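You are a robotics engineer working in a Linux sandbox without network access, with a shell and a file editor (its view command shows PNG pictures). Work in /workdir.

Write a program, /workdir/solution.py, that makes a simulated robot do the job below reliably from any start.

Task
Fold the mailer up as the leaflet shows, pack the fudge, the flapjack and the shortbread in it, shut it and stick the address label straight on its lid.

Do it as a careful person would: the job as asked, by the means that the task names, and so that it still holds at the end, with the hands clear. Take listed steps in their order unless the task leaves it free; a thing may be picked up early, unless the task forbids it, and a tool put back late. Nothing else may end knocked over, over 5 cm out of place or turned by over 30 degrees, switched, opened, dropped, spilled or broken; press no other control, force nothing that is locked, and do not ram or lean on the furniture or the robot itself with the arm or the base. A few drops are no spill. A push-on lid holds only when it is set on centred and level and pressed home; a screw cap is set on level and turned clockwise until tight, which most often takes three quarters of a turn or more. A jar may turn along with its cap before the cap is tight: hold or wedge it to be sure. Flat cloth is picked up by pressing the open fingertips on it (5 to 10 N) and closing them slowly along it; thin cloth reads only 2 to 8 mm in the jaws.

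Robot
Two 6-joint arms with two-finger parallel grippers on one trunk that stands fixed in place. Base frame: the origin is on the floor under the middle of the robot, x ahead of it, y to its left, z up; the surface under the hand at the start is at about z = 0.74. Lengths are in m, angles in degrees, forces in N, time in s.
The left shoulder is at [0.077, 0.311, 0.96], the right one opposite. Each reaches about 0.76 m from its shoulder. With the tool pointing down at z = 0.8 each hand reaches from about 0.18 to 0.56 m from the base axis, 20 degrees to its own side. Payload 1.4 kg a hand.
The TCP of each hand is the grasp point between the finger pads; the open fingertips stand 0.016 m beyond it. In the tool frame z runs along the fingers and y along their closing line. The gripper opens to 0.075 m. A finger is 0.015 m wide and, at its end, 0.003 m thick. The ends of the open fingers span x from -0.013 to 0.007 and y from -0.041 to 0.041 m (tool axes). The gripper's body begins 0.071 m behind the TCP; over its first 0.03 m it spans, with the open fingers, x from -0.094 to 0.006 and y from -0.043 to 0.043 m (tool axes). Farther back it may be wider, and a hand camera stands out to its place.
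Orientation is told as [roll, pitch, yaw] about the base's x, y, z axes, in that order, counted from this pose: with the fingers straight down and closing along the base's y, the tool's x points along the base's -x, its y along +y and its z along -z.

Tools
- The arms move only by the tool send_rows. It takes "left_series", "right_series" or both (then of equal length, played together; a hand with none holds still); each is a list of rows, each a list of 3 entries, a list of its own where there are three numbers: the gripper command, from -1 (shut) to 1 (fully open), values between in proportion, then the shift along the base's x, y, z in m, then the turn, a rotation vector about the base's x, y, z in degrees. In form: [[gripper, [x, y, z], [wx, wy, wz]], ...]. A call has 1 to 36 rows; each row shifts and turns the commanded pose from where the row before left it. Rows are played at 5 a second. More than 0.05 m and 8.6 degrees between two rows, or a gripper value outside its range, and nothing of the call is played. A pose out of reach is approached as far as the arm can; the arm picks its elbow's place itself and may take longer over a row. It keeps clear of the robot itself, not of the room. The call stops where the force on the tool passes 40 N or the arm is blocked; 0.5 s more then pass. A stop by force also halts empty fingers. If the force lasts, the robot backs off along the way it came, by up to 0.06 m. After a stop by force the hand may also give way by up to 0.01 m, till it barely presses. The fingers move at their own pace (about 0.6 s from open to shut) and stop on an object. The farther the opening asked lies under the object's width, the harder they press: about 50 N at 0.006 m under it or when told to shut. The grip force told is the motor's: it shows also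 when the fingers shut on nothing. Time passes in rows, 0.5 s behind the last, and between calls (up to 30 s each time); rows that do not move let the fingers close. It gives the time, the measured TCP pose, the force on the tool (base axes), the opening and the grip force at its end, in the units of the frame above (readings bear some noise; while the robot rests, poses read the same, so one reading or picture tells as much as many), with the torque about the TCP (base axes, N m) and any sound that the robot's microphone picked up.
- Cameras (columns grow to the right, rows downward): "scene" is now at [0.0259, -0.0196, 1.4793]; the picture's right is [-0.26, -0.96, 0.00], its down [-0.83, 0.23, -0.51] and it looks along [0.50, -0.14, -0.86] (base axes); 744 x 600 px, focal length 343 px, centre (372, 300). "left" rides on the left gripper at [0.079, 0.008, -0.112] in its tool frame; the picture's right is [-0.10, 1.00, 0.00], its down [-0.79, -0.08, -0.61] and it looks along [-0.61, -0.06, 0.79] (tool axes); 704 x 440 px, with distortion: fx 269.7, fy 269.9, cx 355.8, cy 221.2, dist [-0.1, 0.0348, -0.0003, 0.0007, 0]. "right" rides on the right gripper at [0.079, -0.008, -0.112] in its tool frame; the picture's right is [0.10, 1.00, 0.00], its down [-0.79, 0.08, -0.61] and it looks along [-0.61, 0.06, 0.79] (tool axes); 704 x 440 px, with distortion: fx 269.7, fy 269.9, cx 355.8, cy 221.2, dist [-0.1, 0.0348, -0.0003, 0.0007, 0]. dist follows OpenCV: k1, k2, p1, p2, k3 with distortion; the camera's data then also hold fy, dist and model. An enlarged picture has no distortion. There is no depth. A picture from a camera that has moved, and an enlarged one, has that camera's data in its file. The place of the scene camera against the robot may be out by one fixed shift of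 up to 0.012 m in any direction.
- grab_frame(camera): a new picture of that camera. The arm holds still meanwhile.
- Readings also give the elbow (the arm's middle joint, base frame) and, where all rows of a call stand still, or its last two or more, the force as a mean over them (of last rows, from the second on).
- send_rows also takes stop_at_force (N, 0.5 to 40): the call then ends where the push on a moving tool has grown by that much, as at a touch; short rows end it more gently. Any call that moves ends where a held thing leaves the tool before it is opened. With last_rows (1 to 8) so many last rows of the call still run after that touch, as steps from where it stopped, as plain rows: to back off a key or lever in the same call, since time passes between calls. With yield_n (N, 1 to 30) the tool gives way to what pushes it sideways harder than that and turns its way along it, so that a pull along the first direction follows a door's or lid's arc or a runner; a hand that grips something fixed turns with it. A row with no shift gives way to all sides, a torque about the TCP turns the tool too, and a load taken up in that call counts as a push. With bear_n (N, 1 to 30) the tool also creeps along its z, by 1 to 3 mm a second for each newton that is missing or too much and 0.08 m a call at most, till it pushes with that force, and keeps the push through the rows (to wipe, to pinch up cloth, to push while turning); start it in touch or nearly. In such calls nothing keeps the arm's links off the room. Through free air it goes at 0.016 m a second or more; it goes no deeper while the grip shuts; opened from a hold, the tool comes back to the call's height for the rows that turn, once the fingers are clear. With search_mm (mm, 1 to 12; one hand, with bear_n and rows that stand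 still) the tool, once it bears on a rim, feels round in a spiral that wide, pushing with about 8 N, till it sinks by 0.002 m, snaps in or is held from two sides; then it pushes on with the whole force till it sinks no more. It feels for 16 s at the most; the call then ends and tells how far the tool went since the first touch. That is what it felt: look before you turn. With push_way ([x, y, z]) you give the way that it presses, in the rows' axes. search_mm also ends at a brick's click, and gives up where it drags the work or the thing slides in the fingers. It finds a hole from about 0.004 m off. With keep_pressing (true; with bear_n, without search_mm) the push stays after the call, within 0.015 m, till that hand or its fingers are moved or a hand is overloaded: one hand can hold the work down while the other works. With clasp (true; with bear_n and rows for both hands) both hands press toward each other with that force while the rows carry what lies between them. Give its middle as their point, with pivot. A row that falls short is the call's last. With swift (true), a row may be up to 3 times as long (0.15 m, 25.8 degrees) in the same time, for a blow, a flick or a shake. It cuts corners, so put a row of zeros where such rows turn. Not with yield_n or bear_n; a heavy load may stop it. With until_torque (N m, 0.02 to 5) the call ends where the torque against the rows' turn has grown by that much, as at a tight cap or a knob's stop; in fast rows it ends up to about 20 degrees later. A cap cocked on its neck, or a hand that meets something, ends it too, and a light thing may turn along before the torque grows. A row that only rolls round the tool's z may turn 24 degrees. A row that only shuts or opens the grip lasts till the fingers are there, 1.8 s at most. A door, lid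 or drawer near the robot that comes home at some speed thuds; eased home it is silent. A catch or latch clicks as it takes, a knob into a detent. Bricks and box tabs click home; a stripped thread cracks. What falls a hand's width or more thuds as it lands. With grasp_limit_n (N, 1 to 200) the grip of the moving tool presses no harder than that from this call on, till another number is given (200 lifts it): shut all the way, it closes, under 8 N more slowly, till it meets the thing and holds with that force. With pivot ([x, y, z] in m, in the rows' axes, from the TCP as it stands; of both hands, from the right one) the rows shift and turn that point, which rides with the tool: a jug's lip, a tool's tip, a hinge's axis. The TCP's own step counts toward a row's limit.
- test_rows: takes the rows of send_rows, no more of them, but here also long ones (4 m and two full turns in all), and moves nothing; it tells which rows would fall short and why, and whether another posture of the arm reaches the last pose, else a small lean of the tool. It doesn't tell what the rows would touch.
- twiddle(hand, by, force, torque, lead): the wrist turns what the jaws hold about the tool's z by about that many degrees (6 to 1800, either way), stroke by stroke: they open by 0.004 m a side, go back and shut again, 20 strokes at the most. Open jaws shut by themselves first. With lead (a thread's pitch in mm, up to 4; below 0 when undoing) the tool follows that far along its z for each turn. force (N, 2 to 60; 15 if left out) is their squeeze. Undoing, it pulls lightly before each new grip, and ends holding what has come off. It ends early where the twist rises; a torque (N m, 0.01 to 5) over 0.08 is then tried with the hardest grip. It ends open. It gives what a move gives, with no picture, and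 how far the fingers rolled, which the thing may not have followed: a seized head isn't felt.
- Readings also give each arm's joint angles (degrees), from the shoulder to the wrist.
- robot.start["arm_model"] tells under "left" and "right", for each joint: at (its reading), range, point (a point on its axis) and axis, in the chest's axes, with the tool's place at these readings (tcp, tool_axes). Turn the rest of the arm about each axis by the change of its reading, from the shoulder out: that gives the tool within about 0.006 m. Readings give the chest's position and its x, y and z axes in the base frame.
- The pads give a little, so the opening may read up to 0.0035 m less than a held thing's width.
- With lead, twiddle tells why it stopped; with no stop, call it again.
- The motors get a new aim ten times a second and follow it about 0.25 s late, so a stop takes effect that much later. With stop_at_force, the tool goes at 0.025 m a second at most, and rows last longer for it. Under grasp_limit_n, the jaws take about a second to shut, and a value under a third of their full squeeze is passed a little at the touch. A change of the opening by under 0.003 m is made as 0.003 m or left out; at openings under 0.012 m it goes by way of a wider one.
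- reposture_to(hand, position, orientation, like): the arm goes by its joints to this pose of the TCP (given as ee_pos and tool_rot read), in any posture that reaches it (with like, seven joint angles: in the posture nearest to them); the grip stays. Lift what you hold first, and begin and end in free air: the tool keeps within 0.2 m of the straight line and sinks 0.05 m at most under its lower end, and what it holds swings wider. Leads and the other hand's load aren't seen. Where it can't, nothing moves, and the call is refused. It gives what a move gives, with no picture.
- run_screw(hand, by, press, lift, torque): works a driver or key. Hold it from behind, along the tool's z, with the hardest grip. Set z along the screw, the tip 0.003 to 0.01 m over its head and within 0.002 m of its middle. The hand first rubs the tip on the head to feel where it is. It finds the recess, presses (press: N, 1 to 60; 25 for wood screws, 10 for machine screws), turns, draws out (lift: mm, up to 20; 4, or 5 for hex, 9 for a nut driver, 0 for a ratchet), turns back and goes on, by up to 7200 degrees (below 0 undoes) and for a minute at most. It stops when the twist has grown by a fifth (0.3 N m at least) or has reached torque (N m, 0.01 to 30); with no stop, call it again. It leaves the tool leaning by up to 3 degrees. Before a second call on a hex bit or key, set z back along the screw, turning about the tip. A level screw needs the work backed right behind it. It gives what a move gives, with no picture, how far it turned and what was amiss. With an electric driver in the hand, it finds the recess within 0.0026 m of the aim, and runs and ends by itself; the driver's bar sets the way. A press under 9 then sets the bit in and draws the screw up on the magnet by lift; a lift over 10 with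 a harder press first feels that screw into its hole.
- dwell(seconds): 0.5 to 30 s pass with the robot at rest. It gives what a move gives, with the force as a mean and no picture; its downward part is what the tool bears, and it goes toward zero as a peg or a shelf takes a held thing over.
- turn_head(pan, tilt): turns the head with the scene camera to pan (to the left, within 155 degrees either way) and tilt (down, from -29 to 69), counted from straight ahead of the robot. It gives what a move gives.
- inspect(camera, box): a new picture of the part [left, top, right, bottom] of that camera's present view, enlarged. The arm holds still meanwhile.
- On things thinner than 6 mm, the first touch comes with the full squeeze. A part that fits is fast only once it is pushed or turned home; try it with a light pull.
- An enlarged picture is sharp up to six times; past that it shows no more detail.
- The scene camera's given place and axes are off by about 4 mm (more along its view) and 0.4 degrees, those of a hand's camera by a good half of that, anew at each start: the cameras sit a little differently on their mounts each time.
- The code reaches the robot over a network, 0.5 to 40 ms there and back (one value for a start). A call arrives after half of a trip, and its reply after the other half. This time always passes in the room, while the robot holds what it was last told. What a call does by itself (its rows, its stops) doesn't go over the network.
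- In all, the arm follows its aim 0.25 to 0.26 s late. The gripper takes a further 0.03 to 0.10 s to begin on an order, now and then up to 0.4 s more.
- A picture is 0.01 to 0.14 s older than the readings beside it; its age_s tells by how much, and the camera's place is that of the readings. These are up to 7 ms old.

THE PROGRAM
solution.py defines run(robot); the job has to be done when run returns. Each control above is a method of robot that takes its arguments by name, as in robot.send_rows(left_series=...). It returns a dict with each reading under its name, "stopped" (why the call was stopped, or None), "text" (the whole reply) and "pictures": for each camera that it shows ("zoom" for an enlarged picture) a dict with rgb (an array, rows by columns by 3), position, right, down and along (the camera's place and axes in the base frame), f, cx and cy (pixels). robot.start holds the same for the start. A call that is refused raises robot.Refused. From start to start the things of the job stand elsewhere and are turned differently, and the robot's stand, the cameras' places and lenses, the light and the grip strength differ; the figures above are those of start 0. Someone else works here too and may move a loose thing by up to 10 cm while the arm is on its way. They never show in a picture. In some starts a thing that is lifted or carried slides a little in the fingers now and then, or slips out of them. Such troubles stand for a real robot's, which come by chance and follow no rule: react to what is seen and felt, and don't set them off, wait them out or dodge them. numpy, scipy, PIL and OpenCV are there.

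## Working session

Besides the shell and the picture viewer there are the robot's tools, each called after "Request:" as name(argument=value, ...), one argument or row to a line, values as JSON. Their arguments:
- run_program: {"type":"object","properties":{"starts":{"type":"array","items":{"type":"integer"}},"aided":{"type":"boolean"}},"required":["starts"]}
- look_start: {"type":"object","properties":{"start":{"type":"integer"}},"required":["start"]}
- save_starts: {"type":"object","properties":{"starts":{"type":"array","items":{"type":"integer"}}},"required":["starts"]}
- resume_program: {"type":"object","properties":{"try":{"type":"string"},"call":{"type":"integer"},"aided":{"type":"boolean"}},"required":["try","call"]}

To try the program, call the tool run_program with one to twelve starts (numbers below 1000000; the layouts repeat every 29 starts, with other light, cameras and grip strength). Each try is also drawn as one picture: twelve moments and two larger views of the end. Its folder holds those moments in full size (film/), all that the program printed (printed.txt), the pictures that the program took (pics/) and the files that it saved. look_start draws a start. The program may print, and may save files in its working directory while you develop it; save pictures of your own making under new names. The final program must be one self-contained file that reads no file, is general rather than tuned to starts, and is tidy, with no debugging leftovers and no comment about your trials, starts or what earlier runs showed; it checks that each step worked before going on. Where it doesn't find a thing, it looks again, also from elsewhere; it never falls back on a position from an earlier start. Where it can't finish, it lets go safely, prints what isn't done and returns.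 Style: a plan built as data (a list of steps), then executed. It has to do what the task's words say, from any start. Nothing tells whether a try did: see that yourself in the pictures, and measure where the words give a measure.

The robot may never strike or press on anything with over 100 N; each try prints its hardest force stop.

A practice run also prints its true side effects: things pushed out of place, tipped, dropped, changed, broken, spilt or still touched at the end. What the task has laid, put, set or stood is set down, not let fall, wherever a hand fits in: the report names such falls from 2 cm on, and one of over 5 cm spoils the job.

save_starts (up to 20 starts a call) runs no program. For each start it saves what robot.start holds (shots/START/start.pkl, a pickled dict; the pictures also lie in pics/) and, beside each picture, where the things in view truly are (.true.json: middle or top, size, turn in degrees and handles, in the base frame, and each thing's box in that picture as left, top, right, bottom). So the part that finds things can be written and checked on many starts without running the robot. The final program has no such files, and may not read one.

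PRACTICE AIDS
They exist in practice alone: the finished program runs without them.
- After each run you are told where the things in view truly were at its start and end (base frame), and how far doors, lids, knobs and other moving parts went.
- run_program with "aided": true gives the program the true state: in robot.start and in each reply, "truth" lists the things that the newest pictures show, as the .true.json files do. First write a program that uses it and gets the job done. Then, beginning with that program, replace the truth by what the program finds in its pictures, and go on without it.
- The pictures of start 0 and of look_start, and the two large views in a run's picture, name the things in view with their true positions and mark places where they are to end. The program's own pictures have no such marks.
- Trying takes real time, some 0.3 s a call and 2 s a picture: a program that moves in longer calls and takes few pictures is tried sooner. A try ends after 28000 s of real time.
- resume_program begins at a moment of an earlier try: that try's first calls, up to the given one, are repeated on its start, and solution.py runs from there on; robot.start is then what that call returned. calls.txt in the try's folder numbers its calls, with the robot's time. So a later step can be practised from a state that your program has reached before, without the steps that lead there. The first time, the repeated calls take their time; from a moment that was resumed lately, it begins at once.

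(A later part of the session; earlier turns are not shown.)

```bash
cd /workdir; cat src/c_rig.py
```

```text
class Frame:
    """The frame of a panel of the mailer: as the mailer's own while all lies flat, and folded along with the panel."""

    def __init__(self, box, panel='base'):
        self.R, middle = (each[NAMES.index(panel)] for each in place_panels(box))
        self.origin = middle - self.R[:, 2] * CARD / 2

    def out(self, aim):
        return aim._replace(point=self.origin + self.R @ aim.point, R=self.R @ aim.R, force=self.R @ aim.force)

    def into(self, aim):
        return aim._replace(point=(aim.point - self.origin) @ self.R, R=self.R.T @ aim.R, force=aim.force @ self.R)


def frame_at(x, y, yaw=-90):
    return Frame(dict(FLAT, x=x, y=y, yaw=yaw))


def ramp(a, b):
    """The rows over which a push is built up, so that the hand touches gently."""
    return (min(norm(b.force), 9) - norm(a.force)) / 2.3


def clearance(points, blocks):
    """How near these points, with z counted from the table, come to those blocks."""
    least = np.inf
    for middle, way, size in blocks:
        beside = abs((points - middle) @ np.c_[way, cross(Z, way)]) - size[:2] / 2
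        least = min(least, np.maximum(beside.max(1), points[:, 2] - size[2]).min())
    return least


ROOM = frame_at(0, 0)
Block = namedtuple('Block', 'middle way size')      # a thing that stands on the table; its size along its way, across it and up
# Hand poses for calibration: distance ahead, distance aside, height, lean aside, lean ahead, roll.
LOOKOUTS = ((410, 110, 145, 40, 10, 235), (340, 155, 125, 35, -20, 215), (420, 130, 130, -10, -10, 190),
            (385, 185, 130, 40, 10, 100), (310, 150, 145, 10, -25, 65))


class Rig:
    """Moves the hands and keeps track of the mailer."""

    def __init__(self, robot):
        self.robot = robot
        self.arm = {hand: Arm(hand, robot.start) for hand in SIDE}
        self.box, self.overview, self.scene_shift = None, None, np.zeros(6)
        self.grips, self.blocks, self.rolled, self.clicks = {}, [], [], 0

    @property
    def frame(self):
        return Frame(dict(self.box, z=0, roll=0, pitch=0))

    def on(self, panel, aim, **changes):
        """An aim at the flat blank, carried along with that panel."""
        return self.frame.into(Frame(dict(self.box, **changes), panel).out(aim))

    def aim(self, hand):
        return self.frame.into(self.arm[hand].aim)

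    def now(self, hand, at=None):
        return self.frame.into(self.arm[hand].now(at))

    def ease(self, hand, aims, frame=None):
        frame = frame or self.frame
        return min(self.arm[hand].ease(frame.out(aim)) for aim in aims)

    def outline(self):
        """Points on the mailer's edges, in its own frame."""
        Rs, ts = place_panels(dict(self.box, x=0, y=0, yaw=0))
        return (np.einsum('nij,nj->ni', Rs[EDGE_PANEL], EDGE_POINT) + ts[EDGE_PANEL] - TABLE * Z)[::2]

    def room(self, points, x, y, yaw=-90):
        """How near these points of the mailer's frame come to the other things, with the mailer at that place."""
        return clearance(points @ spin(Z, yaw).T + V(x, y, 0), self.blocks)

    def lane(self, x, wish, points=()):
        """The y near the wished one that leaves room for the mailer and for those points of its frame."""
        points = np.array([*self.outline(), *points])
        return float(min(range(-144, 164, 4), key=lambda y: 12 * max(0, 16 - self.room(points, x, y)) + abs(y - wish)))

    def waypoint(self, start, end):
        """A place (x, y, yaw) between two others by which the mailer best passes the other things."""
        points = self.outline()

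        def cost(via):
            places = [a + u * (b - a) for a, b in ((start, via), (via, end)) for u in (.33, .67, 1)]
            return sum(max(0, 8 - self.room(points, *place)) ** 2 for place in places) + norm(via - (start + end) / 2)

        vias = [start + (end - start) * V(.5, .5, turned) + V(ahead, aside, 0)
                for ahead in (0, -25, 25) for aside in (0, -20, 20, -45, 45) for turned in (.5, .15, .85)]
        return min((via for via in vias if via[0] >= min(start[0], end[0], 320)), key=cost)

    def take(self, reply):
        for arm in self.arm.values():
            arm.take(reply)
        self.clicks += str(reply.get('heard')).count('click')
        return reply

    def move(self, paths, frame=None, step=35, turn=7, rest=0, **options):
        """Leads each hand through its aims, both in time with each other; step and turn are the most for one row."""
        frame = frame or self.frame
        aims = {hand: [self.arm[hand].aim] for hand in paths}
        for k in range(max(map(len, paths.values()))):
            legs = {hand: (aims[hand][-1], frame.out(path[min(k, len(path) - 1)])) for hand, path in paths.items()}
            count = int(np.ceil(max(max(norm(b.point - a.about(b.at).point) / step, norm(wof(b.R @ a.R.T)) / turn, ramp(a, b), .1) for a, b in legs.values())))
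            for hand, (a, b) in legs.items():
                aims[hand] += [self.arm[hand].between(a, b, (j + 1) / count) for j in range(count)]
        queue = [dict(zip(aims, now)) for now in zip(*aims.values())][1:]
        queue += queue[-1:] * rest
        while queue:
            rows, done = self.rows(queue)
            reply = self.take(self.robot.send_rows(**{hand + '_series': [row[hand] for row in rows] for hand in queue[0]}, **options))
            stop = reply['stopped'] or ('out of reach' in reply['text'] and 'out of reach')
            if stop:
                row = re.search(r'row (\d+)', reply['text'])
                done = done[:int(row.group(1)) if row else 1]
            for hand, arm in self.arm.items():
                arm.aim = queue[done[-1]].get(hand, arm.aim)
                if stop:
                    arm.rebase()
                elif hand in queue[0]:
                    arm.told = arm.order(arm.aim)
            queue = queue[done[-1] + 1:]
            short = re.findall(r'short by ([\d.]+) m and ([\d.]+) deg', reply['text'])
            slight = stop == 'out of reach' and short and (np.array(short, float) < (.008, 7)).all()
            if stop and not slight and 'left the tool' not in stop:
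                for arm in self.arm.values():
                    arm.relax()
                raise Trouble('the arm was stopped: ' + stop)
        if any(not self.arm[hand].aim.width and not 1 < self.arm[hand].width < 6 for hand in self.grips):
            raise Trouble('the mailer is not in the jaws')

    def rows(self, queue):
        """The rows of one call that lead through the first aims of the queue, and the aim that each row leads to."""
        told, rows, done = {hand: self.arm[hand].told for hand in queue[0]}, [], []
        for k, aims in enumerate(queue):
            goal = {hand: self.arm[hand].order(aim) for hand, aim in aims.items()}
            steps = {hand: (goal[hand][0] - told[hand][0], wof(goal[hand][1] @ told[hand][1].T)) for hand in aims}
            parts = int(max(max(norm(shift) / 49, norm(swing) / 8.5) for shift, swing in steps.values())) + 1
            if len(rows) + parts > 36:
                break
            rows += [{hand: [float(np.clip(aims[hand].width / OPEN * 2 - 1, -1, 1)), (shift / parts / 1e3).tolist(), (swing / parts).tolist()]
                      for hand, (shift, swing) in steps.items()}] * parts
            done += [k] * parts
            told = goal
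        return rows, done

    def settle(self, *hands, within=1.5):
        """Takes out what the hands hang short of their aims."""
        for _ in range(3):
            off = [hand for hand in hands if norm(self.arm[hand].miss() * V(1, 1, 1, 2, 2, 2)) > within]
            if not off:
                return
            for hand in off:
                self.arm[hand].retrim()
            self.move({hand: [ROOM.into(self.arm[hand].aim)] for hand in off}, ROOM, rest=1)

    def forget_trim(self, *hands):
        for hand in hands:
            self.arm[hand].trim = np.zeros(6)

    def insist(self, hand, way, within=3, most=8, slacken=True):
        """Pushes harder, or less hard, along that way till the hand is level with its aim."""
        extra = 0
        for _ in range(4):
            short = (self.aim(hand).point - self.now(hand).point) @ way
            more = np.clip(extra + short * (.25 + .25 * way[2] ** 2), -most * slacken, most) - extra
            if abs(short) < within or abs(more) < .3:
                break
            extra, aims = extra + more, {each: [self.aim(each)] for each in SIDE}
            try:
                self.move({hand: [self.aim(hand)._replace(force=self.aim(hand).force + more * way)]}, rest=1)
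            except Trouble:
                return self.move(aims, rest=1)

    def check_card(self, what, *hands):
        """Makes sure that these hands have shut on card, and hard. Jaws that have stalled on it squeeze once a force is named."""
        weak = [hand for hand in hands if self.arm[hand].squeeze < 25]
        for limit in (20, 40, 200) if weak else ():
            self.move({hand: [self.aim(hand)] for hand in weak}, rest=2, grasp_limit_n=limit)
        if not all(1 < self.arm[hand].width < 5 and self.arm[hand].squeeze > 25 for hand in hands):
            raise Trouble(f'{what} is not firmly in the jaws')

    def attach(self, hand, panel):
        """Notes where the jaws have shut on an upright panel, and that the panel now lies between them."""
        held = Frame(self.box, panel)
        normal, now = held.R[:, 2] * V(1, 1, 0), self.arm[hand].now()
        self.shift(normal * (held.into(now).point[2] - CARD / 2) / (normal @ normal) @ self.frame.R)
        self.grips[hand] = panel, Frame(self.box, panel).into(now._replace(R=self.arm[hand].aim.R))

    def carry(self, hand, **changes):
        return self.on(*self.grips[hand], **changes)

    def shift(self, by):
        self.box['x'], self.box['y'] = (self.frame.origin + self.frame.R @ by)[:2]

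    def park(self, *hands):
        hands = hands or SIDE
        self.forget_trim(*hands)
        self.move({hand: [Aim(V(SIDE[hand] * 360, 290, 210), axes(-Z, V(SIDE[hand], -1, 0)))] for hand in hands}, ROOM)
        for hand in hands:
            if self.arm[hand].adrift:
                self.anchor(hand)

    def anchor(self, hand):
        """Tells the motors their pose outright, which clears what stops have added to the shifts."""
        arm, (p, R) = self.arm[hand], self.arm[hand].told
        turn = Rotation.from_matrix(R @ UPRIGHT).as_euler('xyz', degrees=True)
        with suppress(self.robot.Refused):
            self.take(self.robot.reposture_to(hand=hand, position=(p / 1e3).tolist(), orientation=turn.tolist(), like=arm.joints))
            arm.adrift = False

    def stand_aside(self, *hands):
        self.forget_trim(*hands)
        self.move({hand: [Aim(V(SIDE[hand] * 500, 210, 230), axes(-Z, V(SIDE[hand], -1, 0)))] for hand in hands}, ROOM)

    def withdraw(self, hand, wider):
        """Opens the jaws by that much, and takes the hand out of the work along its fingers."""
        arm = self.arm[hand]
        arm.relax()
        free = ROOM.into(arm.aim)._replace(width=max(arm.aim.width, min(arm.width + wider, OPEN)))
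        out = free.moved(-70 * free.R[:, 2])
        for path in ([free] * 4, [out], [out.moved((210 - out.point[2]) * Z)]) * int(free.point[2] < 190):
            try:
                self.move({hand: path}, ROOM, step=20)
            except Trouble:
                with suppress(Trouble):
                    self.move({hand: [ROOM.into(arm.aim).moved(V(0, 20 * np.sign(450 - arm.aim.point[0]), 20))]}, ROOM)

    # ------------------------------------------------------------ looking
    def scene(self):
        self.overview = self.robot.grab_frame(camera='scene')['pictures']['scene']
        view = View(self.overview)
        view.move(self.scene_shift)
        return view

    def zoom(self, centre, radius):
        """An enlarged scene picture round that place of the base frame."""
        wide = View(self.overview)
        u, v = wide.project(centre)
        half = min(wide.f[0] * radius / ((centre - wide.eye) @ wide.R[2]), 290)
        u, v = np.clip(u, half * 1.24, wide.rgb.shape[1] - half * 1.24), np.clip(v, half, wide.rgb.shape[0] - half)
        view = View(self.robot.inspect(camera='scene', box=[int(u - half * 1.24), int(v - half), int(u + half * 1.24), int(v + half)])['pictures']['zoom'])
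        view.move(self.scene_shift)
        return view

    def hand_view(self, hand, corrected=True):
        view, arm = View(self.robot.grab_frame(camera=hand)['pictures'][hand]), self.arm[hand]
        if corrected:
            (p, R), now = arm.read, arm.now(np.zeros(3))
            view.eye = now.point + now.R @ ((view.eye - p) @ R + arm.mount[:3])
            view.R = view.R @ R @ Rw(arm.mount[3:]).T @ now.R.T
        return view

    def find_blank(self, **slack):
        box = {**FLAT, **(self.box or {}), **search_blank(self.scene())}
        view = self.zoom(Frame(box).out(Aim(V(0, 80, 0), np.eye(3))).point, 290)
        box, shift, share, _ = fit(view, box, dict(x=20, y=20, yaw=4, **slack), (12, 8, 5, 3, 1.5, 1.2))
        if share < .45:
            raise Trouble('the flat mailer is not to be seen')
        self.box, self.scene_shift = box, self.scene_shift + shift
        return share

    def look(self, guesses=({},), **slack):
        """Brings the mailer's place and the named angles up to date from the scene camera, by the guess that fits best."""
        def best(places):
            view = self.zoom(Frame(places[0]).out(Aim(V(0, 40, 70), np.eye(3))).point, 250)
            return ranked(view, [dict(place, **guess) for place in places for guess in guesses], {'x': 10, 'y': 10, 'yaw': 3, **slack}, (12, 8, 5, 3, 1.5, 1.2))[0]

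        box, share = best([self.box])
        if share < .52 and not self.grips:
            moved, better = best(self.places_round(dict(self.box, **guesses[0])))
            box, share = (moved, better) if better > share + .06 else (box, share)
        self.box = box
        return share

    def places_round(self, box):
        """The likeliest places of the mailer all round the one where it was."""
        view = self.zoom(self.frame.origin + self.frame.R @ V(0, 40, 70), 330)
        places = [dict(box, x=box['x'] + ahead, y=box['y'] + aside, yaw=box['yaw'] + turn)
                  for ahead in range(-105, 106, 35) for aside in range(-105, 106, 35) for turn in (-14, 0, 14)]
        return [place for place, _ in ranked(view, places, dict(x=25, y=25, yaw=8), (16, 10, 6, 3))[:4]]

    def look_down(self, hand, guesses=({},), **slack):
        """As look, but with the hand's camera, if that sees enough."""
        box, share = ranked(self.hand_view(hand), [dict(self.box, **guess) for guess in guesses], {'x': 6, 'y': 6, 'yaw': 2, **slack}, (16, 10, 6, 3, 1.5, 1.2))[0]
        if share > .38:
            self.box = box

    def search(self, what, hand, finder, centre, radius):
        """Looks for a thing with the scene camera, and then from above with that hand's."""
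        found = finder(self.scene(), centre, radius)
        found = found and finder(self.zoom(found.middle, 130), found.middle, 110)
        for ahead, aside in ((0, 0), (-90, 60), (40, -110)):
            if not found:
                self.move({hand: [Aim(V(-centre[1] + SIDE[hand] * aside, 400 + ahead, 200), spin(X, 10) @ axes(-Z, -Y), OPEN)]}, ROOM, rest=1)
                found = finder(self.hand_view(hand), centre, radius)
        if not found:
            raise Trouble(f'the {what} is not to be seen')
        return found

    def wait(self, seconds):
        self.take(self.robot.dwell(seconds=seconds))

    def calibrate(self):
        """Learns each joint's reading error, and where the cameras sit, from hand pictures of the flat mailer."""
        weights, lines, values = V(1, 1, 1, 5, 5, 5), [], []
        centre = V(self.box['x'], self.box['y'], TABLE)
        for ahead, aside, height, lean, pitch, roll in LOOKOUTS:
            self.move({hand: [Aim(V(s * aside - .7 * self.box['y'], ahead, height),
                                  spin(Y, s * lean) @ spin(X, -pitch) @ axes(-Z, V(s * sin(roll), cos(roll), 0)), at=np.zeros(3))]
                       for hand, s in SIDE.items()}, ROOM, rest=1)
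            for k, hand in enumerate(SIDE):
                view, (p, R) = self.hand_view(hand, False), self.arm[hand].read
                _, shift, share, doubt = fit(view, self.box, dict(ex=10, ey=10, ez=8, wx=4, wy=4, wz=4), (24, 16, 10, 10, 6, 6, 3, 3, 1.5, 1.2))
                if share > .42 and max(doubt.values()) < 2.5:
                    line = np.zeros((6, 27))
                    line[:, 12 * k:12 * k + 12] = np.c_[jacobian(hand, p, R, view.eye), np.kron(np.eye(2), R)]
                    line[:, 24:] = -np.c_[np.r_[X, 0, 0, 0], np.r_[Y, 0, 0, 0], np.r_[cross(Z, view.eye - centre) * np.pi / 180, Z]]
                    lines.append(line * weights[:, None])
                    values.append(shift * weights)
        A, b = np.array(lines), np.array(values)
        spread = np.r_[np.tile([.6, .6, .6, 3, 3, 3, 2.5, 2.5, 2.5, .25, .25, .25], 2), 10, 10, .4]
        if min(A[:, 0, 0].astype(bool).sum(), A[:, 0, 12].astype(bool).sum()) < 4:
            raise Trouble('the hand cameras did not see the mailer')
        x = np.linalg.solve(np.einsum('nij,nik->jk', A, A) + np.diag(spread ** -2.), np.einsum('nij,ni->j', A, b))
        if np.sqrt(np.mean((A @ x - b) ** 2)) > 1.6:
            raise Trouble('the hand pictures do not agree')
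        for k, arm in enumerate(self.arm.values()):
            arm.offsets, arm.mount = x[12 * k:12 * k + 6], x[12 * k + 6:12 * k + 12]
            arm.aim = arm.now()
        eye = View(self.overview).eye + self.scene_shift[:3]
        self.scene_shift += np.r_[V(*x[24:26], 0) + cross(Z, eye - centre) * np.radians(x[26]), 0, 0, x[26]]
        self.box.update(x=self.box['x'] + x[24], y=self.box['y'] + x[25], yaw=self.box['yaw'] + x[26])
```

```bash
cd /workdir; cat src/b_vis.py
```

```text
# ---------------------------------------------------------------- the mailer's shape
CARD = 3.0
TABLE = 740.0
FRONT, BACK = -61.3, 61.3


def mirrored(half):
    return half + [(-x, y) for x, y in reversed(half)]


def blank_panels():
    """name: (parent, hinge point, direction from the hinge outward, outline), all as the blank lies flat."""
    notch = [(10 * cos(a), -130 + 10 * sin(a)) for a in (0, 30, 60, 80)]
    corner = [(62.3 + 20 * cos(a), 292 + 20 * sin(a)) for a in (0, 30, 60, 90)]
    panels = {
        'base': (None, (0, 0), (0, 1), mirrored([(98.3, -61.3), (98.3, 61.3)])),
        'front': ('base', (0, -61.3), (0, -1), mirrored([(95, -61.3), (95, -130)] + notch)),
        'back': ('base', (0, 61.3), (0, 1), mirrored([(95, 61.3), (95, 131)])),
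        'lid': ('back', (0, 131), (0, 1), mirrored([(86.8, 131), (86.8, 249.4)])),
        'flap': ('lid', (0, 249.4), (0, 1), mirrored([(82.3, 249.4)] + corner)),
    }
    ear = [(95, 128.5), (130.6, 124.5), (152.9, 112), (152.9, 67), (149.4, 63.5), (95, 63.5)]
    wing = [(86.8, 242.5), (146.8, 221), (146.8, 183.5), (134, 165), (121.6, 149.3), (106.7, 138), (94.3, 134), (86.8, 134)]
    for side, s in (('R', 1), ('L', -1)):
        for name, parent, x, outline in (
                ('fear', 'front', 95, [(u, -v) for u, v in ear]), ('bear', 'back', 95, ear), ('wing', 'lid', 86.8, wing),
                ('outer', 'base', 98.3, [(98.3, -62.5), (167.3, -62.5), (167.3, 62.5), (98.3, 62.5)]),
                ('top', 'outer' + side, 167.3, [(167.3, -61), (174.2, -61), (174.2, 61), (167.3, 61)]),
                ('inner', 'top' + side, 174.2, [(174.2, -58.8), (241.5, -55.8), (241.5, 55.8), (174.2, 58.8)])):
            panels[name + side] = (parent, (s * x, 0), (s, 0), [(s * u, v) for u, v in outline])
    return panels


PANELS = blank_panels()
NAMES = list(PANELS)
FLAT = dict.fromkeys(NAMES[1:] + ['z', 'roll', 'pitch'], 0.)
SLOTS = [[(sx * x, sy * y) for x, y in ((89.4, 19.6), (94.3, 19.6), (94.3, 44.9), (89.4, 44.9))] for sx in (1, -1) for sy in (1, -1)]


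def panel_masks():
    masks = np.zeros((len(NAMES), 700, 700), np.uint8)
    for mask, name in zip(masks, NAMES):
        cv2.fillPoly(mask, [np.int32((np.array(PANELS[name][3]) + 350) * 16)], 1, shift=4)
    return masks


MASKS = panel_masks()


def edge_samples(step=7.0):
    """Points on the cut edges and creases: panel, place on the flat blank, outward normal, and the crease's child panel (-1: cut)."""
    rows = []
    for k, name in enumerate(NAMES):
        for hole, outline in enumerate([PANELS[name][3]] + (SLOTS if name == 'base' else [])):
            outline = np.array(outline, float)
            sense = np.sign(cv2.contourArea(np.float32(outline), True)) * (-1 if hole else 1)
            for a, b in zip(outline, np.roll(outline, -1, 0)):
                length = np.linalg.norm(b - a)
                normal = sense * V(b[1] - a[1], a[0] - b[0]) / length
                count = max(1, round(length / step))
                for u in (np.arange(count) + .5) / count:
                    p = a + u * (b - a)
                    x, y = np.int32(np.round(p + normal * 1.5 + 350))
                    joined = [j for j in np.flatnonzero(MASKS[:, y, x]) if j != k and not hole
                              and (PANELS[NAMES[j]][0] == name or PANELS[name][0] == NAMES[j])]
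                    rows.append((k, *p, *normal, max(joined[0], k) if joined else -1))
    rows = np.array(rows)
    zero = np.zeros((len(rows), 1))
    return rows[:, 0].astype(int), np.c_[rows[:, 1:3], zero], np.c_[rows[:, 3:5], zero], rows[:, 5].astype(int)


EDGE_PANEL, EDGE_POINT, EDGE_NORMAL, EDGE_CREASE = edge_samples()


def place_panels(box):
    """Rotation and shift of every panel in the base frame. A box is its place, its roll, its pitch on the front crease and its crease angles."""
    turn, pitch = spin(Z, box['yaw']) @ spin(Y, box['roll']), spin(X, box['pitch'])
    Rs, ts = [turn @ pitch], [V(box['x'], box['y'], TABLE + box['z']) + turn @ (Z * CARD / 2 + (Y - pitch @ Y) * FRONT)]
    for name in NAMES[1:]:
        parent, (hx, hy), (ox, oy), _ = PANELS[name]
        j, hinge, fold = NAMES.index(parent), V(hx, hy, 0), spin((oy, -ox, 0), box[name])
        Rs.append(Rs[j] @ fold)
        ts.append(ts[j] + Rs[j] @ (hinge - fold @ hinge))
    return np.array(Rs), np.array(ts)


def first_hit(Rs, ts, eye, rays):
    """Distance along each ray to the nearest panel, and that panel."""
    e = np.einsum('kji,kj->ki', Rs, eye - ts)[:, None]
    d = np.einsum('kji,nj->kni', Rs, rays)
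    far = -e[..., 2] / np.where(abs(d[..., 2]) < 1e-6, 1e-6, d[..., 2])
    xy = np.clip(np.round(e[..., :2] + far[..., None] * d[..., :2] + 350), 0, 699).astype(int)
    far[(far < 0) | (MASKS[np.arange(len(Rs))[:, None], xy[..., 1], xy[..., 0]] == 0)] = np.inf
    return far.min(0), far.argmin(0)


# ---------------------------------------------------------------- pictures
class View:
    """A picture with its camera; lengths in mm."""

    def __init__(self, pic):
        self.eye = np.array(pic['position']) * 1e3
        u, _, w = np.linalg.svd(np.array([pic['right'], pic['down'], pic['along']], float))
        self.R = u @ w
        self.f = V(pic['f'], pic.get('fy') or pic['f'])
        self.centre = V(pic['cx'], pic['cy']) - .5
        self.dist = pic['dist'] if pic.get('dist') is not None else [0] * 5
        self.rgb = np.asarray(pic['rgb'])
        c = np.log(cv2.GaussianBlur(np.float32(self.rgb), (0, 0), .7) + 6)
        self.light, self.warm = c @ np.float32([.35, .5, .15]), c[..., 0] - c[..., 2]

    def project(self, points, shift=np.zeros(6)):
        d = (points - self.eye - shift[:3]) @ (self.R @ Rw(shift[3:]).T).T
        z = np.maximum(d[..., 2], 1)
        x, y = np.clip(d[..., 0] / z, -5, 5), np.clip(d[..., 1] / z, -5, 5)
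        k1, k2, p1, p2, k3 = self.dist
        r2 = x * x + y * y
        s = 1 + r2 * (k1 + r2 * (k2 + r2 * k3))
        return np.stack([x * s + 2 * p1 * x * y + p2 * (r2 + 2 * x * x), y * s + p1 * (r2 + 2 * y * y) + 2 * p2 * x * y], -1) * self.f + self.centre

    def move(self, shift):
        self.eye, self.R = self.eye + shift[:3], self.R @ Rw(shift[3:]).T

    def inside(self, uv, margin=4):
        return (uv > margin).all(-1) & (uv < V(*self.rgb.shape[1::-1]) - margin - 1).all(-1)

    def sample(self, image, uv):
        uv = np.float32(uv).reshape(len(uv), -1, 2)
        return cv2.remap(image, uv[..., 0], uv[..., 1], cv2.INTER_LINEAR, borderMode=cv2.BORDER_REPLICATE)


def visible_edges(view, box):
    """The edge samples that the view can see: index, place on the panel, and what sort of mark each makes."""
    Rs, ts = place_panels(box)
    R, t = Rs[EDGE_PANEL], ts[EDGE_PANEL]
    p = np.einsum('nij,nj->ni', R, EDGE_POINT) + t
    out = np.einsum('nij,nj->ni', R, EDGE_NORMAL)
    ray = p - view.eye
    far = np.linalg.norm(ray, axis=1)
    ray /= far[:, None]
    across = np.cross(np.cross(R[:, :, 2], out), ray)
    across *= (np.sign((across * out).sum(1)) / np.linalg.norm(across, axis=1).clip(1e-6))[:, None]
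    bend = np.array([0] + [abs(box[n]) for n in NAMES[1:]] + [999])[EDGE_CREASE]
    front = np.sign(-(ray * R[:, :, 2]).sum(1))
    lift = np.where(bend == 999, np.sign((across * R[:, :, 2]).sum(1)), front) * CARD / 2
    inner_far, inner = first_hit(Rs, ts, view.eye, ray - across * (2 / far)[:, None])
    outer_far, _ = first_hit(Rs, ts, view.eye, ray + across * (4 / far)[:, None])
    good = (inner == EDGE_PANEL) & np.isfinite(inner_far) & (abs((ray * R[:, :, 2]).sum(1)) > .12) & view.inside(view.project(p))
    good &= (bend > 12) | (EDGE_CREASE == EDGE_PANEL)
    kind = np.where(bend <= 12, 2, np.isfinite(outer_far) * 1)
    return np.flatnonzero(good), (EDGE_POINT + lift[:, None] * Z)[good], across[good], kind[good]


def edge_evidence(view, uv, normal, kind, reach):
    """How much each place along each sample's normal looks like that sample's edge."""
    steps = np.arange(-reach - 8, reach + 9)
    along = np.c_[-normal[:, 1], normal[:, 0]]
    grid = uv[:, None, None] + steps[:, None] * normal[:, None, None] + V(-3, -1.5, 0, 1.5, 3)[:, None, None] * along[:, None, None]
    light, warm = (view.sample(image, grid).reshape(grid.shape[:3]).mean(1) for image in (view.light, view.warm))

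    def mean(profile, a, b):
        return sum(profile[:, 8 + k:len(steps) - 8 + k] for k in range(a, b + 1)) / (b - a + 1)

    def soft(x):
        return x * x / (1 + x * x)

    sharp = abs(mean(light, 1, 2) - mean(light, -2, -1) - .3 * (mean(light, 4, 5) - mean(light, -5, -4)))
    tint = mean(warm, 1, 4) - mean(warm, -4, -1)
    groove = np.minimum(mean(light, 5, 7), mean(light, -7, -5)) - mean(light, -1, 1)
    card = mean(warm, -6, -3)
    usual = np.median(card[:, reach][card[:, reach] > .25]) if (card[:, reach] > .25).any() else .5
    clear = (np.minimum(card, mean(warm, 5, 8)) > usual - .3) & (card < usual + .25)
    score = np.choose(kind[:, None], [.75 * soft(np.maximum(tint, 0) / .09) + .35 * soft(sharp / .08), .8 * soft(sharp / .07), .5 * soft(np.maximum(groove, 0) / .035)])
    raw = np.choose(kind[:, None], [np.maximum(tint, 0) / .09 + .5 * sharp / .08, sharp / .07, groove])
    peak = np.ones_like(score, bool)
    peak[:, 1:-1] = (raw[:, 1:-1] >= raw[:, :-2]) & (raw[:, 1:-1] >= raw[:, 2:])
    peak[:, [0, -1]] = False
    a, b, c = np.roll(raw, 1, 1), raw, np.roll(raw, -1, 1)
    place = steps[8:-8] + np.clip(.5 * (a - c) / np.minimum(a - 2 * b + c, -1e-9), -.5, .5)
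    return score * clear * peak, place, clear[:, reach]


CAMERA = ('ex', 'ey', 'ez', 'wx', 'wy', 'wz')


def fit(view, box, slack, widths=(10, 6, 3, 1.5, 1.2)):
    """Pulls the model onto the picture's edges. slack: how far each free number may be off. Gives the box, the camera's shift, the share of edges found and each number's doubt."""
    keys, sigma = list(slack), V(*slack.values())
    x = np.zeros(len(keys))

    def state(x):
        change = dict(zip(keys, x))
        return {k: v + change.get(k, 0) for k, v in box.items()}, V(*[change.get(k, 0) for k in CAMERA])

    def places(x, index, local):
        moved, shift = state(x)
        Rs, ts = place_panels(moved)
        return np.einsum('nij,nj->ni', Rs[EDGE_PANEL[index]], local) + ts[EDGE_PANEL[index]], shift

    for width in widths:
        moved, shift = state(x)
        seen = copy.copy(view)
        seen.move(shift)
        index, local, across, kind = visible_edges(seen, moved)
        if len(index) < 10:
            return moved, shift, 0., dict(slack)
        p, _ = places(x, index, local)
        uv = seen.project(p)
        tangent = seen.project(p + np.cross(across, p - seen.eye) / 300) - uv
        normal = np.c_[-tangent[:, 1], tangent[:, 0]] / np.linalg.norm(tangent, axis=1).clip(1e-9)[:, None]
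        normal *= np.sign(((seen.project(p + across) - uv) * normal).sum(1))[:, None]
        score, place, clear = edge_evidence(view, uv, normal, kind, int(3 * width) + 2)
        J = np.array([((view.project(*places(x + e * .1, index, local)) - uv) * normal).sum(1) / .1 for e in np.eye(len(x))]).T
        dx = np.zeros(len(x))
        for _ in range(8):
            w = score ** 2 * np.exp(-.5 * ((place - (J @ dx)[:, None]) / width) ** 2)
            total = w.sum(1)
            aim, trust = (w * place).sum(1) / (total + 1e-9), total / (total + .08)
            H = J.T @ (J * trust[:, None]) / (4 * width ** 2) + np.diag(sigma ** -2)
            dx = np.linalg.solve(H, J.T @ (trust * aim) / (4 * width ** 2) - x / sigma ** 2)
        x += dx
    return (*state(x), trust[clear].sum() / max(clear.sum(), 30), dict(zip(keys, np.sqrt(np.diag(np.linalg.inv(H))))))


def ranked(view, boxes, slack, widths):
    """Each of these boxes fitted, with its share of edges found; the best first."""
    return sorted((fit(view, box, slack, widths)[:3:2] for box in boxes), key=lambda each: -each[1])


def search_blank(view, step=4):
    """The place and turn at which the flat blank's outline best follows the edges between card and the warmer-coloured wood."""
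    places = np.stack(np.meshgrid(np.arange(60, 900, step), np.arange(-700, 700, step), TABLE + CARD, indexing='ij'), -1)[:, :, 0]
    slope = np.dstack(np.gradient(cv2.GaussianBlur(view.sample(view.warm, view.project(places)), (0, 0), .6)))
    slope = cv2.GaussianBlur(slope / np.hypot(np.linalg.norm(slope, axis=2, keepdims=True), .02), (0, 0), 1)
    slope, cut, yaws, scores = np.pad(np.float32(slope), ((90, 90), (90, 90), (0, 0))), EDGE_CREASE < 0, range(-150, -28, 2), []
    for yaw in yaws:
        turn, outline = spin(Z, yaw)[:2].T, np.zeros((181, 181, 2), np.float32)
        outline[tuple(np.int32(EDGE_POINT[cut] @ turn / step + 90.5).T)] = EDGE_NORMAL[cut] @ turn
        scores.append(cv2.matchTemplate(slope, outline, cv2.TM_CCORR))
    k, row, column = np.unravel_index(np.argmax(scores), np.shape(scores))
    return dict(x=places[row, column, 0], y=places[row, column, 1], yaw=float(yaws[k]))


# ---------------------------------------------------------------- the sweets and the label
SWEET = V(90, 48, 16)
BOARD = 8.0
LABEL = V(90, 60, 0)
FEEDER = V(118, 120, 75)
# For each carton, the mix of log red, green and blue that sets it off from wood, card and white, and by how much.
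TINTS = {'fudge': (V(1, -2, 1), .23), 'flapjack': (V(-.7, 1.7, -1), .19), 'shortbread': (V(-1, .7, .3), .37)}
Found = namedtuple('Found', 'middle way misfit')


class Plan:
    """Part of a picture as seen from straight above, at one height."""

    def __init__(self, view, centre, radius, height, step=1.5):
        steps = np.arange(-radius, radius, step)
        self.view, self.step = view, step
        self.places = np.stack(np.meshgrid(centre[0] + steps, centre[1] + steps, [height], indexing='ij'), -1)[:, :, 0]
        uv = view.project(self.places)
        self.seen = view.inside(uv, 1) & ((self.places - view.eye) @ view.R[2] > 20)
        self.logs = np.log(cv2.GaussianBlur(view.sample(np.float32(view.rgb), uv), (0, 0), 1) + 6)
        self.wood = self.seen & (self.logs @ V(1, 0, -1) > .3)

    def over_wood(self, mix):
        """By how much each cell exceeds the table's wood in that mix of log red, green and blue."""
        return (self.logs - (np.median(self.logs[self.wood], 0) if self.wood.any() else 0)) @ mix

    def blocks(self, mask, size):
        """The patches of the mask that are outlined like a block of that size with its top at this height; the best first."""
        mask = cv2.morphologyEx(cv2.morphologyEx(np.uint8(mask & self.seen), cv2.MORPH_OPEN, np.ones((2, 2))), cv2.MORPH_CLOSE, np.ones((5, 5)))
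        directions = np.array([(cos(a), sin(a)) for a in range(0, 360, 10)])
        A, yaws = np.c_[directions, np.ones(len(directions))], np.arange(0, 180, .5)
        reaches = np.array([abs(directions @ spin(Z, yaw)[:2, :2]) @ size[:2] / 2 for yaw in yaws]).T
        top, eye, found = self.places[0, 0, 2], self.view.eye, []
        for outline in cv2.findContours(mask, cv2.RETR_EXTERNAL, cv2.CHAIN_APPROX_NONE)[0]:
            if .55 < cv2.contourArea(cv2.convexHull(outline)) * self.step ** 2 / size[0] / size[1] < 2.5:
                points = self.places[outline[:, 0, 1], outline[:, 0, 0], :2]
                foot = (eye[:2] - points.mean(0)) * size[2] / (eye[2] - top + size[2])
                rest = ((points @ directions.T).max(0) - np.maximum(directions @ foot, 0))[:, None] - reaches
                x = np.linalg.lstsq(A, rest, rcond=None)[0]
                misfit = np.hypot(np.std(rest - A @ x, 0), (x[2] + 1) / 2)
                k = misfit.argmin()
                found.append(Found(V(x[0, k], x[1, k], top - size[2] / 2), V(cos(yaws[k]), sin(yaws[k]), 0), misfit[k]))
        return sorted((each for each in found if each.misfit < 3.5), key=lambda each: each.misfit)


def find_sweet(view, name, centre, radius, floor):
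    plan, (mix, contrast) = Plan(view, centre, radius, floor + SWEET[2]), TINTS[name]
    tint = plan.over_wood(mix) * (plan.logs.max(-1) > np.log(50))
    return next((found for level in (1, .7, 1.4) for found in plan.blocks(tint > level * contrast, SWEET)), None)


def share_inside(view, name, frame):
    """How much of that sweet's top shows inside the mailer."""
    plan, (mix, contrast) = Plan(view, frame.origin, 190, TABLE + CARD + SWEET[2]), TINTS[name]
    inside = (abs((plan.places - frame.origin) @ frame.R)[..., :2] < (92, 62)).all(-1)
    return (inside & (plan.over_wood(mix) > contrast) & (plan.logs.max(-1) > np.log(35))).sum() * plan.step ** 2 / SWEET[0] / SWEET[1]


def label_cells(plan):
    """The white label with its print filled in; the feeder's thin bright bar is left out."""
    white = cv2.morphologyEx(np.uint8((plan.over_wood(V(-.5, 0, 1.5)) > .55) & (plan.over_wood(V(1, 0, 0)) > -.3)), cv2.MORPH_CLOSE, np.ones((5, 5)))
    cv2.fillPoly(white, cv2.findContours(white, cv2.RETR_EXTERNAL, cv2.CHAIN_APPROX_NONE)[0], 1)
    return cv2.morphologyEx(white, cv2.MORPH_OPEN, cv2.getStructuringElement(cv2.MORPH_ELLIPSE, (9, 9))) > 0


def find_label(view, centre, radius, height):
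    """The label, with its way pointing from the robot."""
    plan = Plan(view, centre, radius, height)
    for found in plan.blocks(label_cells(plan), LABEL):
        return found._replace(way=found.way * np.sign(found.way[0]))


def hanging_label(view, tip, R, droop):
    """For a label that hangs from a fingertip at that slope: how far aside its middle line runs, and by how much it is turned, in the axes R."""
    view, slope = copy.copy(view), spin(R[:, 0], -droop)
    view.eye, view.R = tip + (view.eye - tip) @ slope, view.R @ slope
    plan = Plan(view, tip, 110, tip[2], 1.2)
    x, y, _ = ((plan.places[label_cells(plan)] - tip) @ R).T
    near = (abs(x) < 60) & (y < 100)
    end = y[near].max() if near.any() else 0
    band = near & (end - 52 < y) & (y < end - 14)
    if .85 < band.sum() * plan.step ** 2 / 38 / LABEL[1] < 1.15:
        lean, aside = np.polyfit(y[band] - end + 68, x[band], 1)
        return aside, -atan(lean, 1)
```

```bash
cd /workdir; cat vb6.py; cat src/dev.py
```

```text
exec(open('vb.py').read().split('def one')[0])
import re
from PIL import Image
def pic(p):
    j=json.load(open(p.replace('.png','.json'))); j['rgb']=np.asarray(Image.open(p).convert('RGB')); return View(j)
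def looks(run):
    """step -> list of (pic, x,y,yaw)"""
    Z_=sorted(glob.glob(run+'/pics/*_zoom.png')); k=-1; step=0; out={}; fresh=False
    for l in open(run+'/log.txt',errors='ignore'):
        if '  zoom' in l: k+=1; fresh=True
        elif '== saved' in l: step=int(l.split()[2])+1
        elif l.startswith('   fit') and fresh:
            fresh=False; m=re.match(r'\s*fit \((\S+) (\S+)\|(\S+)\)',l); out.setdefault(step,[]).append((Z_[k],*map(float,m.groups())))
    return out
def state(run,n): return pickle.load(open(f'{run}/state_{n:02d}.pkl','rb'))[1]
def shares(run,look,box,guesses,**slack):
    v=pic(look[0]); v.move(state(run,0)['scene_shift'])
    b=dict(box,x=look[1],y=look[2],yaw=look[3])
    return [fit(v,dict(b,**g),{'x':10,'y':10,'yaw':3,**slack},(12,8,5,3,1.5,1.2))[:3:2] for g in guesses]
def one(run):
    try:
        L=looks(run); o={}
        for n,S in((5,'L'),(8,'R')):
            e=['bear'+S,'fear'+S]; G=[dict(zip(e,a)) for a in((85.,80.),(85.,0.),(0.,80.),(0.,0.))]; b=state(run,n)['box']
            r=shares(run,L[n][-1],b,G,back=5,lid=3,**dict.fromkeys(e,10)); o['ear'+S]=(r[0][1]-r[1][1],r[0][1]-r[2][1],r[0][0][e[0]],r[0][0][e[1]])
            r=shares(run,L[n][-2],b,G,back=5,lid=3,**dict.fromkeys(e,10)); o['pre'+S]=(r[2][1]-r[3][1],r[1][1]-r[3][1],r[0][1]-r[3][1])
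        r=shares(run,L[18][0],state(run,17)['box'],[dict(flap=53.),dict(flap=10.)],lid=8,flap=12); o['flap']=(r[0][1]-r[1][1],r[0][0]['flap'],r[0][1])
        r=shares(run,L[17][0],state(run,17)['box'],[dict(flap=53.),dict(flap=10.)],lid=8,flap=12); o['preflap']=(r[0][1]-r[1][1],r[0][0]['flap'],r[1][0]['flap'])
        r=shares(run,L[19][0],state(run,18)['box'],[{},dict(wingL=55.),dict(wingR=55.),dict(wingL=55.,wingR=55.,lid=5.)],lid=6,flap=8,wingL=6,wingR=6); o['wing']=(r[0][1]-r[1][1],r[0][1]-r[2][1],r[0][1]-r[3][1],r[0][0]['wingL'],r[0][0]['wingR'],r[0][0]['lid'],r[0][1])
        return o
    except Exception as e: return {}
if __name__=='__main__':
    cv2.setNumThreads(1); np.set_printoptions(precision=3,suppress=True,linewidth=200)
    R=[r for r in Pool(2).map(one,sorted(glob.glob('runs/104*')+glob.glob('runs/110*'))) if r]; print(len(R))
    for k in R[0]:
        a=np.array([r[k] for r in R],float); print(k,'min',a.min(0),'med',np.median(a,0),'max',a.max(0))
import json, pickle, base64, traceback, time
np.set_printoptions(precision=1, suppress=True, linewidth=220)
LOG = open('log.txt', 'a')
def log(*a): print(*a, file=LOG, flush=True)
TN={'front':'front wall','back':'back wall','lid':'lid','flap':'tuck flap'}
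for S_,s_ in(('R','right'),('L','left')):
    for a_,b_ in(('fear','front ear'),('bear','back ear'),('wing','lid wing'),('outer','outer wall'),('top','wall top'),('inner','inner wall')): TN[a_+S_]=s_+' '+b_
TR={'mailer '+v:k for k,v in TN.items()}
class Spy:
    def __init__(s, robot, n=0): s.r, s.n, s.start, s.Refused, s.T, s.last, s.said = robot, n, robot.start, robot.Refused, {}, None, ''
    def __getattr__(s, name):
        def call(**k):
            r = s.last = getattr(s.r, name)(**k); s.n += 1
            s.seen = r.get('truth') or []
            for x in s.seen: s.T[x['name']] = x
            if 'clock' in r: s.clock = r['clock']
            if 'click' in r.get('text','') or 'thud' in r.get('text',''): log(s.n,'  SOUND',[l for l in r['text'].split('\n') if 'click' in l or 'thud' in l],[k for k in r if 'ound' in k or 'hear' in k])
            if r.get('stopped'): log(s.n, '  STOP', r['stopped'][:70])
            return r
        return call
    def truth(s):
        o = []
        for x in s.seen:
            if x['name'] == 'mailer': o.append('M(%d %d %d|%g t%g)' % (*(np.array(x['centre']) * 1e3 - [0, 0, 741]).round(), x['yaw'], x['tilt']))
            elif x['name'] in TINTS and 'mailer' in s.T:
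                m = s.T['mailer']; v = (np.array(x['centre']) - m['centre']) * 1e3 @ spin(Z, m['yaw'])
                if norm(v) < 150: o.append('%s(%.0f %.0f %.0f|%.0f t%g)' % (x['name'][:3], *v, (x['yaw'] - m['yaw']) % 180 - 90, x.get('tilt', 0)))
            elif x['name'] == 'address label': o.append('LAB(%d %d %d|%g t%g)' % (*(np.array(x['centre']) * 1e3).round(), x['yaw'], x['tilt']) + str(x.get('foot_top_z')))
            elif 'now' in x and abs(x['now']) > 1.5: o.append('%s=%.0f' % (TR.get(x['name'], x['name']), x['now']))
        d = {x['name']: x for x in s.seen}
        if 'mailer back wall' not in d and 'mailer lid' in d and 'mailer' in d and abs(d['mailer lid']['now']) < 8:
            m = d['mailer']; v = (np.array(d['mailer lid']['centre']) - m['centre']) * 1e3
            o.append('back~%.0f' % atan(v[2], v @ spin(Z, m['yaw']) @ Y - BACK))
        return ' '.join(o)
def brief(b): return '(%.1f %.1f|%.1f) ' % (b['x'], b['y'], b['yaw']) + ' '.join('%s=%.0f' % (k, b[k]) for k in FLAT if abs(b[k]) > 1.5)
_fit = fit
def fit(view, box, slack, *a, **k):
    r = _fit(view, box, slack, *a, **k)
    if 'ex' not in slack and slack.get('yaw') != 8 and not QUIET: log('   fit', brief(r[0]), 'q%.2f' % r[2], ' '.join('%s~%.1f' % kv for kv in r[3].items() if kv[1] > 1.5))
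    return r
class Dev(Job):
    quiet = False
    def move(s, paths, *a, **k):
        import sys
        f = sys._getframe(1); s.robot.r.tag = tag = '%s:%d' % (f.f_code.co_name, f.f_lineno)
        try: return Job.move(s, paths, *a, **k)
        finally:
            r = s.robot.last; M = s.frame.R if s.box else np.eye(3)
            extra = [l[:160] for l in r['text'].split('\n') if l and not l.startswith(('left_', 'right_', 'chest', 'head', 'stopped', 'clock', 'left joints', 'right joints'))]
            o = []
            for h in paths:
                a = s.arm[h]; m = -a.miss()
                o.append(f"{h[0]} {m[:3] @ M}{m[3:] @ M} F{(a.force @ M).round().astype(int)} w{a.width:.1f}/{r[h + '_grasp_force']:.0f}")
                if LAG: o.append('lag%s' % np.round(arm_shape(h, *a.told)[0] - arm_shape(h, *a.read)[0], 2).tolist() + str(arm_shape(h, *a.read)[0].round().astype(int)))
            if tag.split(':')[0] not in ('park', 'calibrate') or extra or LAG: log(s.robot.n, '%.0fs' % r['clock'], tag, *o, *extra, s.robot.truth())
            if f.f_code.co_name in PEEK and s.box:
                cam = PEEK[f.f_code.co_name]
                if cam == 'scene': Job.zoom(s, s.frame.origin + s.frame.R @ V(0, 20, 40), 200)
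                else: s.robot.grab_frame(camera=cam if cam in SIDE else list(paths)[0])
    def zoom(s, *a):
        v = Job.zoom(s, *a); log(s.robot.n, '  zoom', s.robot.truth()); return v
    def packed(s, name):
        v = share_inside(s.zoom(s.frame.origin, 190), name, s.frame); log('   inside', name, '%.2f' % v); return v > .3
    def label_in_jaws(s):
        r = Job.label_in_jaws(s); log('   in jaws', V(*r)); return r
    def wait(s, t): Job.wait(s, t); log(s.robot.n, 'wait', t, s.robot.truth())
    def calibrate(s):
        Job.calibrate(s)
        log('cal', *[(a.offsets, a.mount) for a in s.arm.values()], s.scene_shift, brief(s.box))
    def save(s, name):
        d = {k: v for k, v in s.__dict__.items() if k not in ('robot', 'arm', 'overview')}
        d['arm'] = {h: dict(a.__dict__, aim=tuple(a.aim)) for h, a in s.arm.items()}
        d['grips'] = {h: (p, tuple(a)) for h, (p, a) in s.grips.items()}
        d['blocks'] = [tuple(b) for b in s.blocks]
        d['overview'] = {k: v for k, v in s.overview.items() if k != 'rgb'}
        pickle.dump((s.robot.n, d), open('state_%s.pkl' % name, 'wb')); log('== saved', name, 'at call', s.robot.n, '%.0fs' % s.robot.clock, s.robot.truth())
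    def load(s, blob):
        s.robot.n, d = pickle.loads(base64.b64decode(blob))
        for h, a in d.pop('arm').items(): s.arm[h].__dict__.update(a, aim=Aim(*a['aim']))
        s.rolled = [h for h in SIDE if d['box']['outer' + 'LR'[SIDE[h] > 0]] > 80]
        s.__dict__.update(d); s.blocks = [Block(*b) for b in s.blocks]; s.box = dict(FLAT, **s.box); s.grips = {h: (p, Aim(*a)) for h, (p, a) in s.grips.items()}; s.overview['rgb'] = np.zeros((600, 744, 3), np.uint8)
LAG = QUIET = False
PEEK = {}
LAST = 99
for _n in ('find_sweet', 'find_label'):
    def _w(f, n):
        def g(*a):
            r = f(*a); log('   ', n, a[1] if n == 'find_sweet' else '', r and (r.middle, round(float(atan(r.way[1], r.way[0]))), round(float(r.misfit), 1))); return r
        return g
    globals()[_n] = _w(globals()[_n], _n)
def steps(g, first):
    for k, (what, step, *details) in enumerate(PLAN):
        if not first <= k <= LAST: continue
        def spied(job, *d):
            try: step(job, *d)
            except Exception as e: log('!! step', k, what, [(f.name, f.lineno) for f in traceback.extract_tb(e.__traceback__)][1:], repr(e)[:200]); raise
        if not attempt(g, what, spied, *details): return log('GAVE UP at', k)
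        g.save('%02d' % k)
def run(robot):
    g = DEV(Spy(robot))
    try:
        if STATE: g.load(STATE)
        main(g)
    except Exception:
        import sys; e = sys.exc_info(); log('EXC', [(f.name, f.lineno) for f in traceback.extract_tb(e[2])], repr(e[1])); print(repr(e[1]))
def main(g): steps(g, FIRST)
DEV = Dev
def _b(s):
    r = Job.bracketed(s); log('   bracketed %.0f %.0f' % r, 'ff', s.aim('right').force); return r
Dev.bracketed = _b
```

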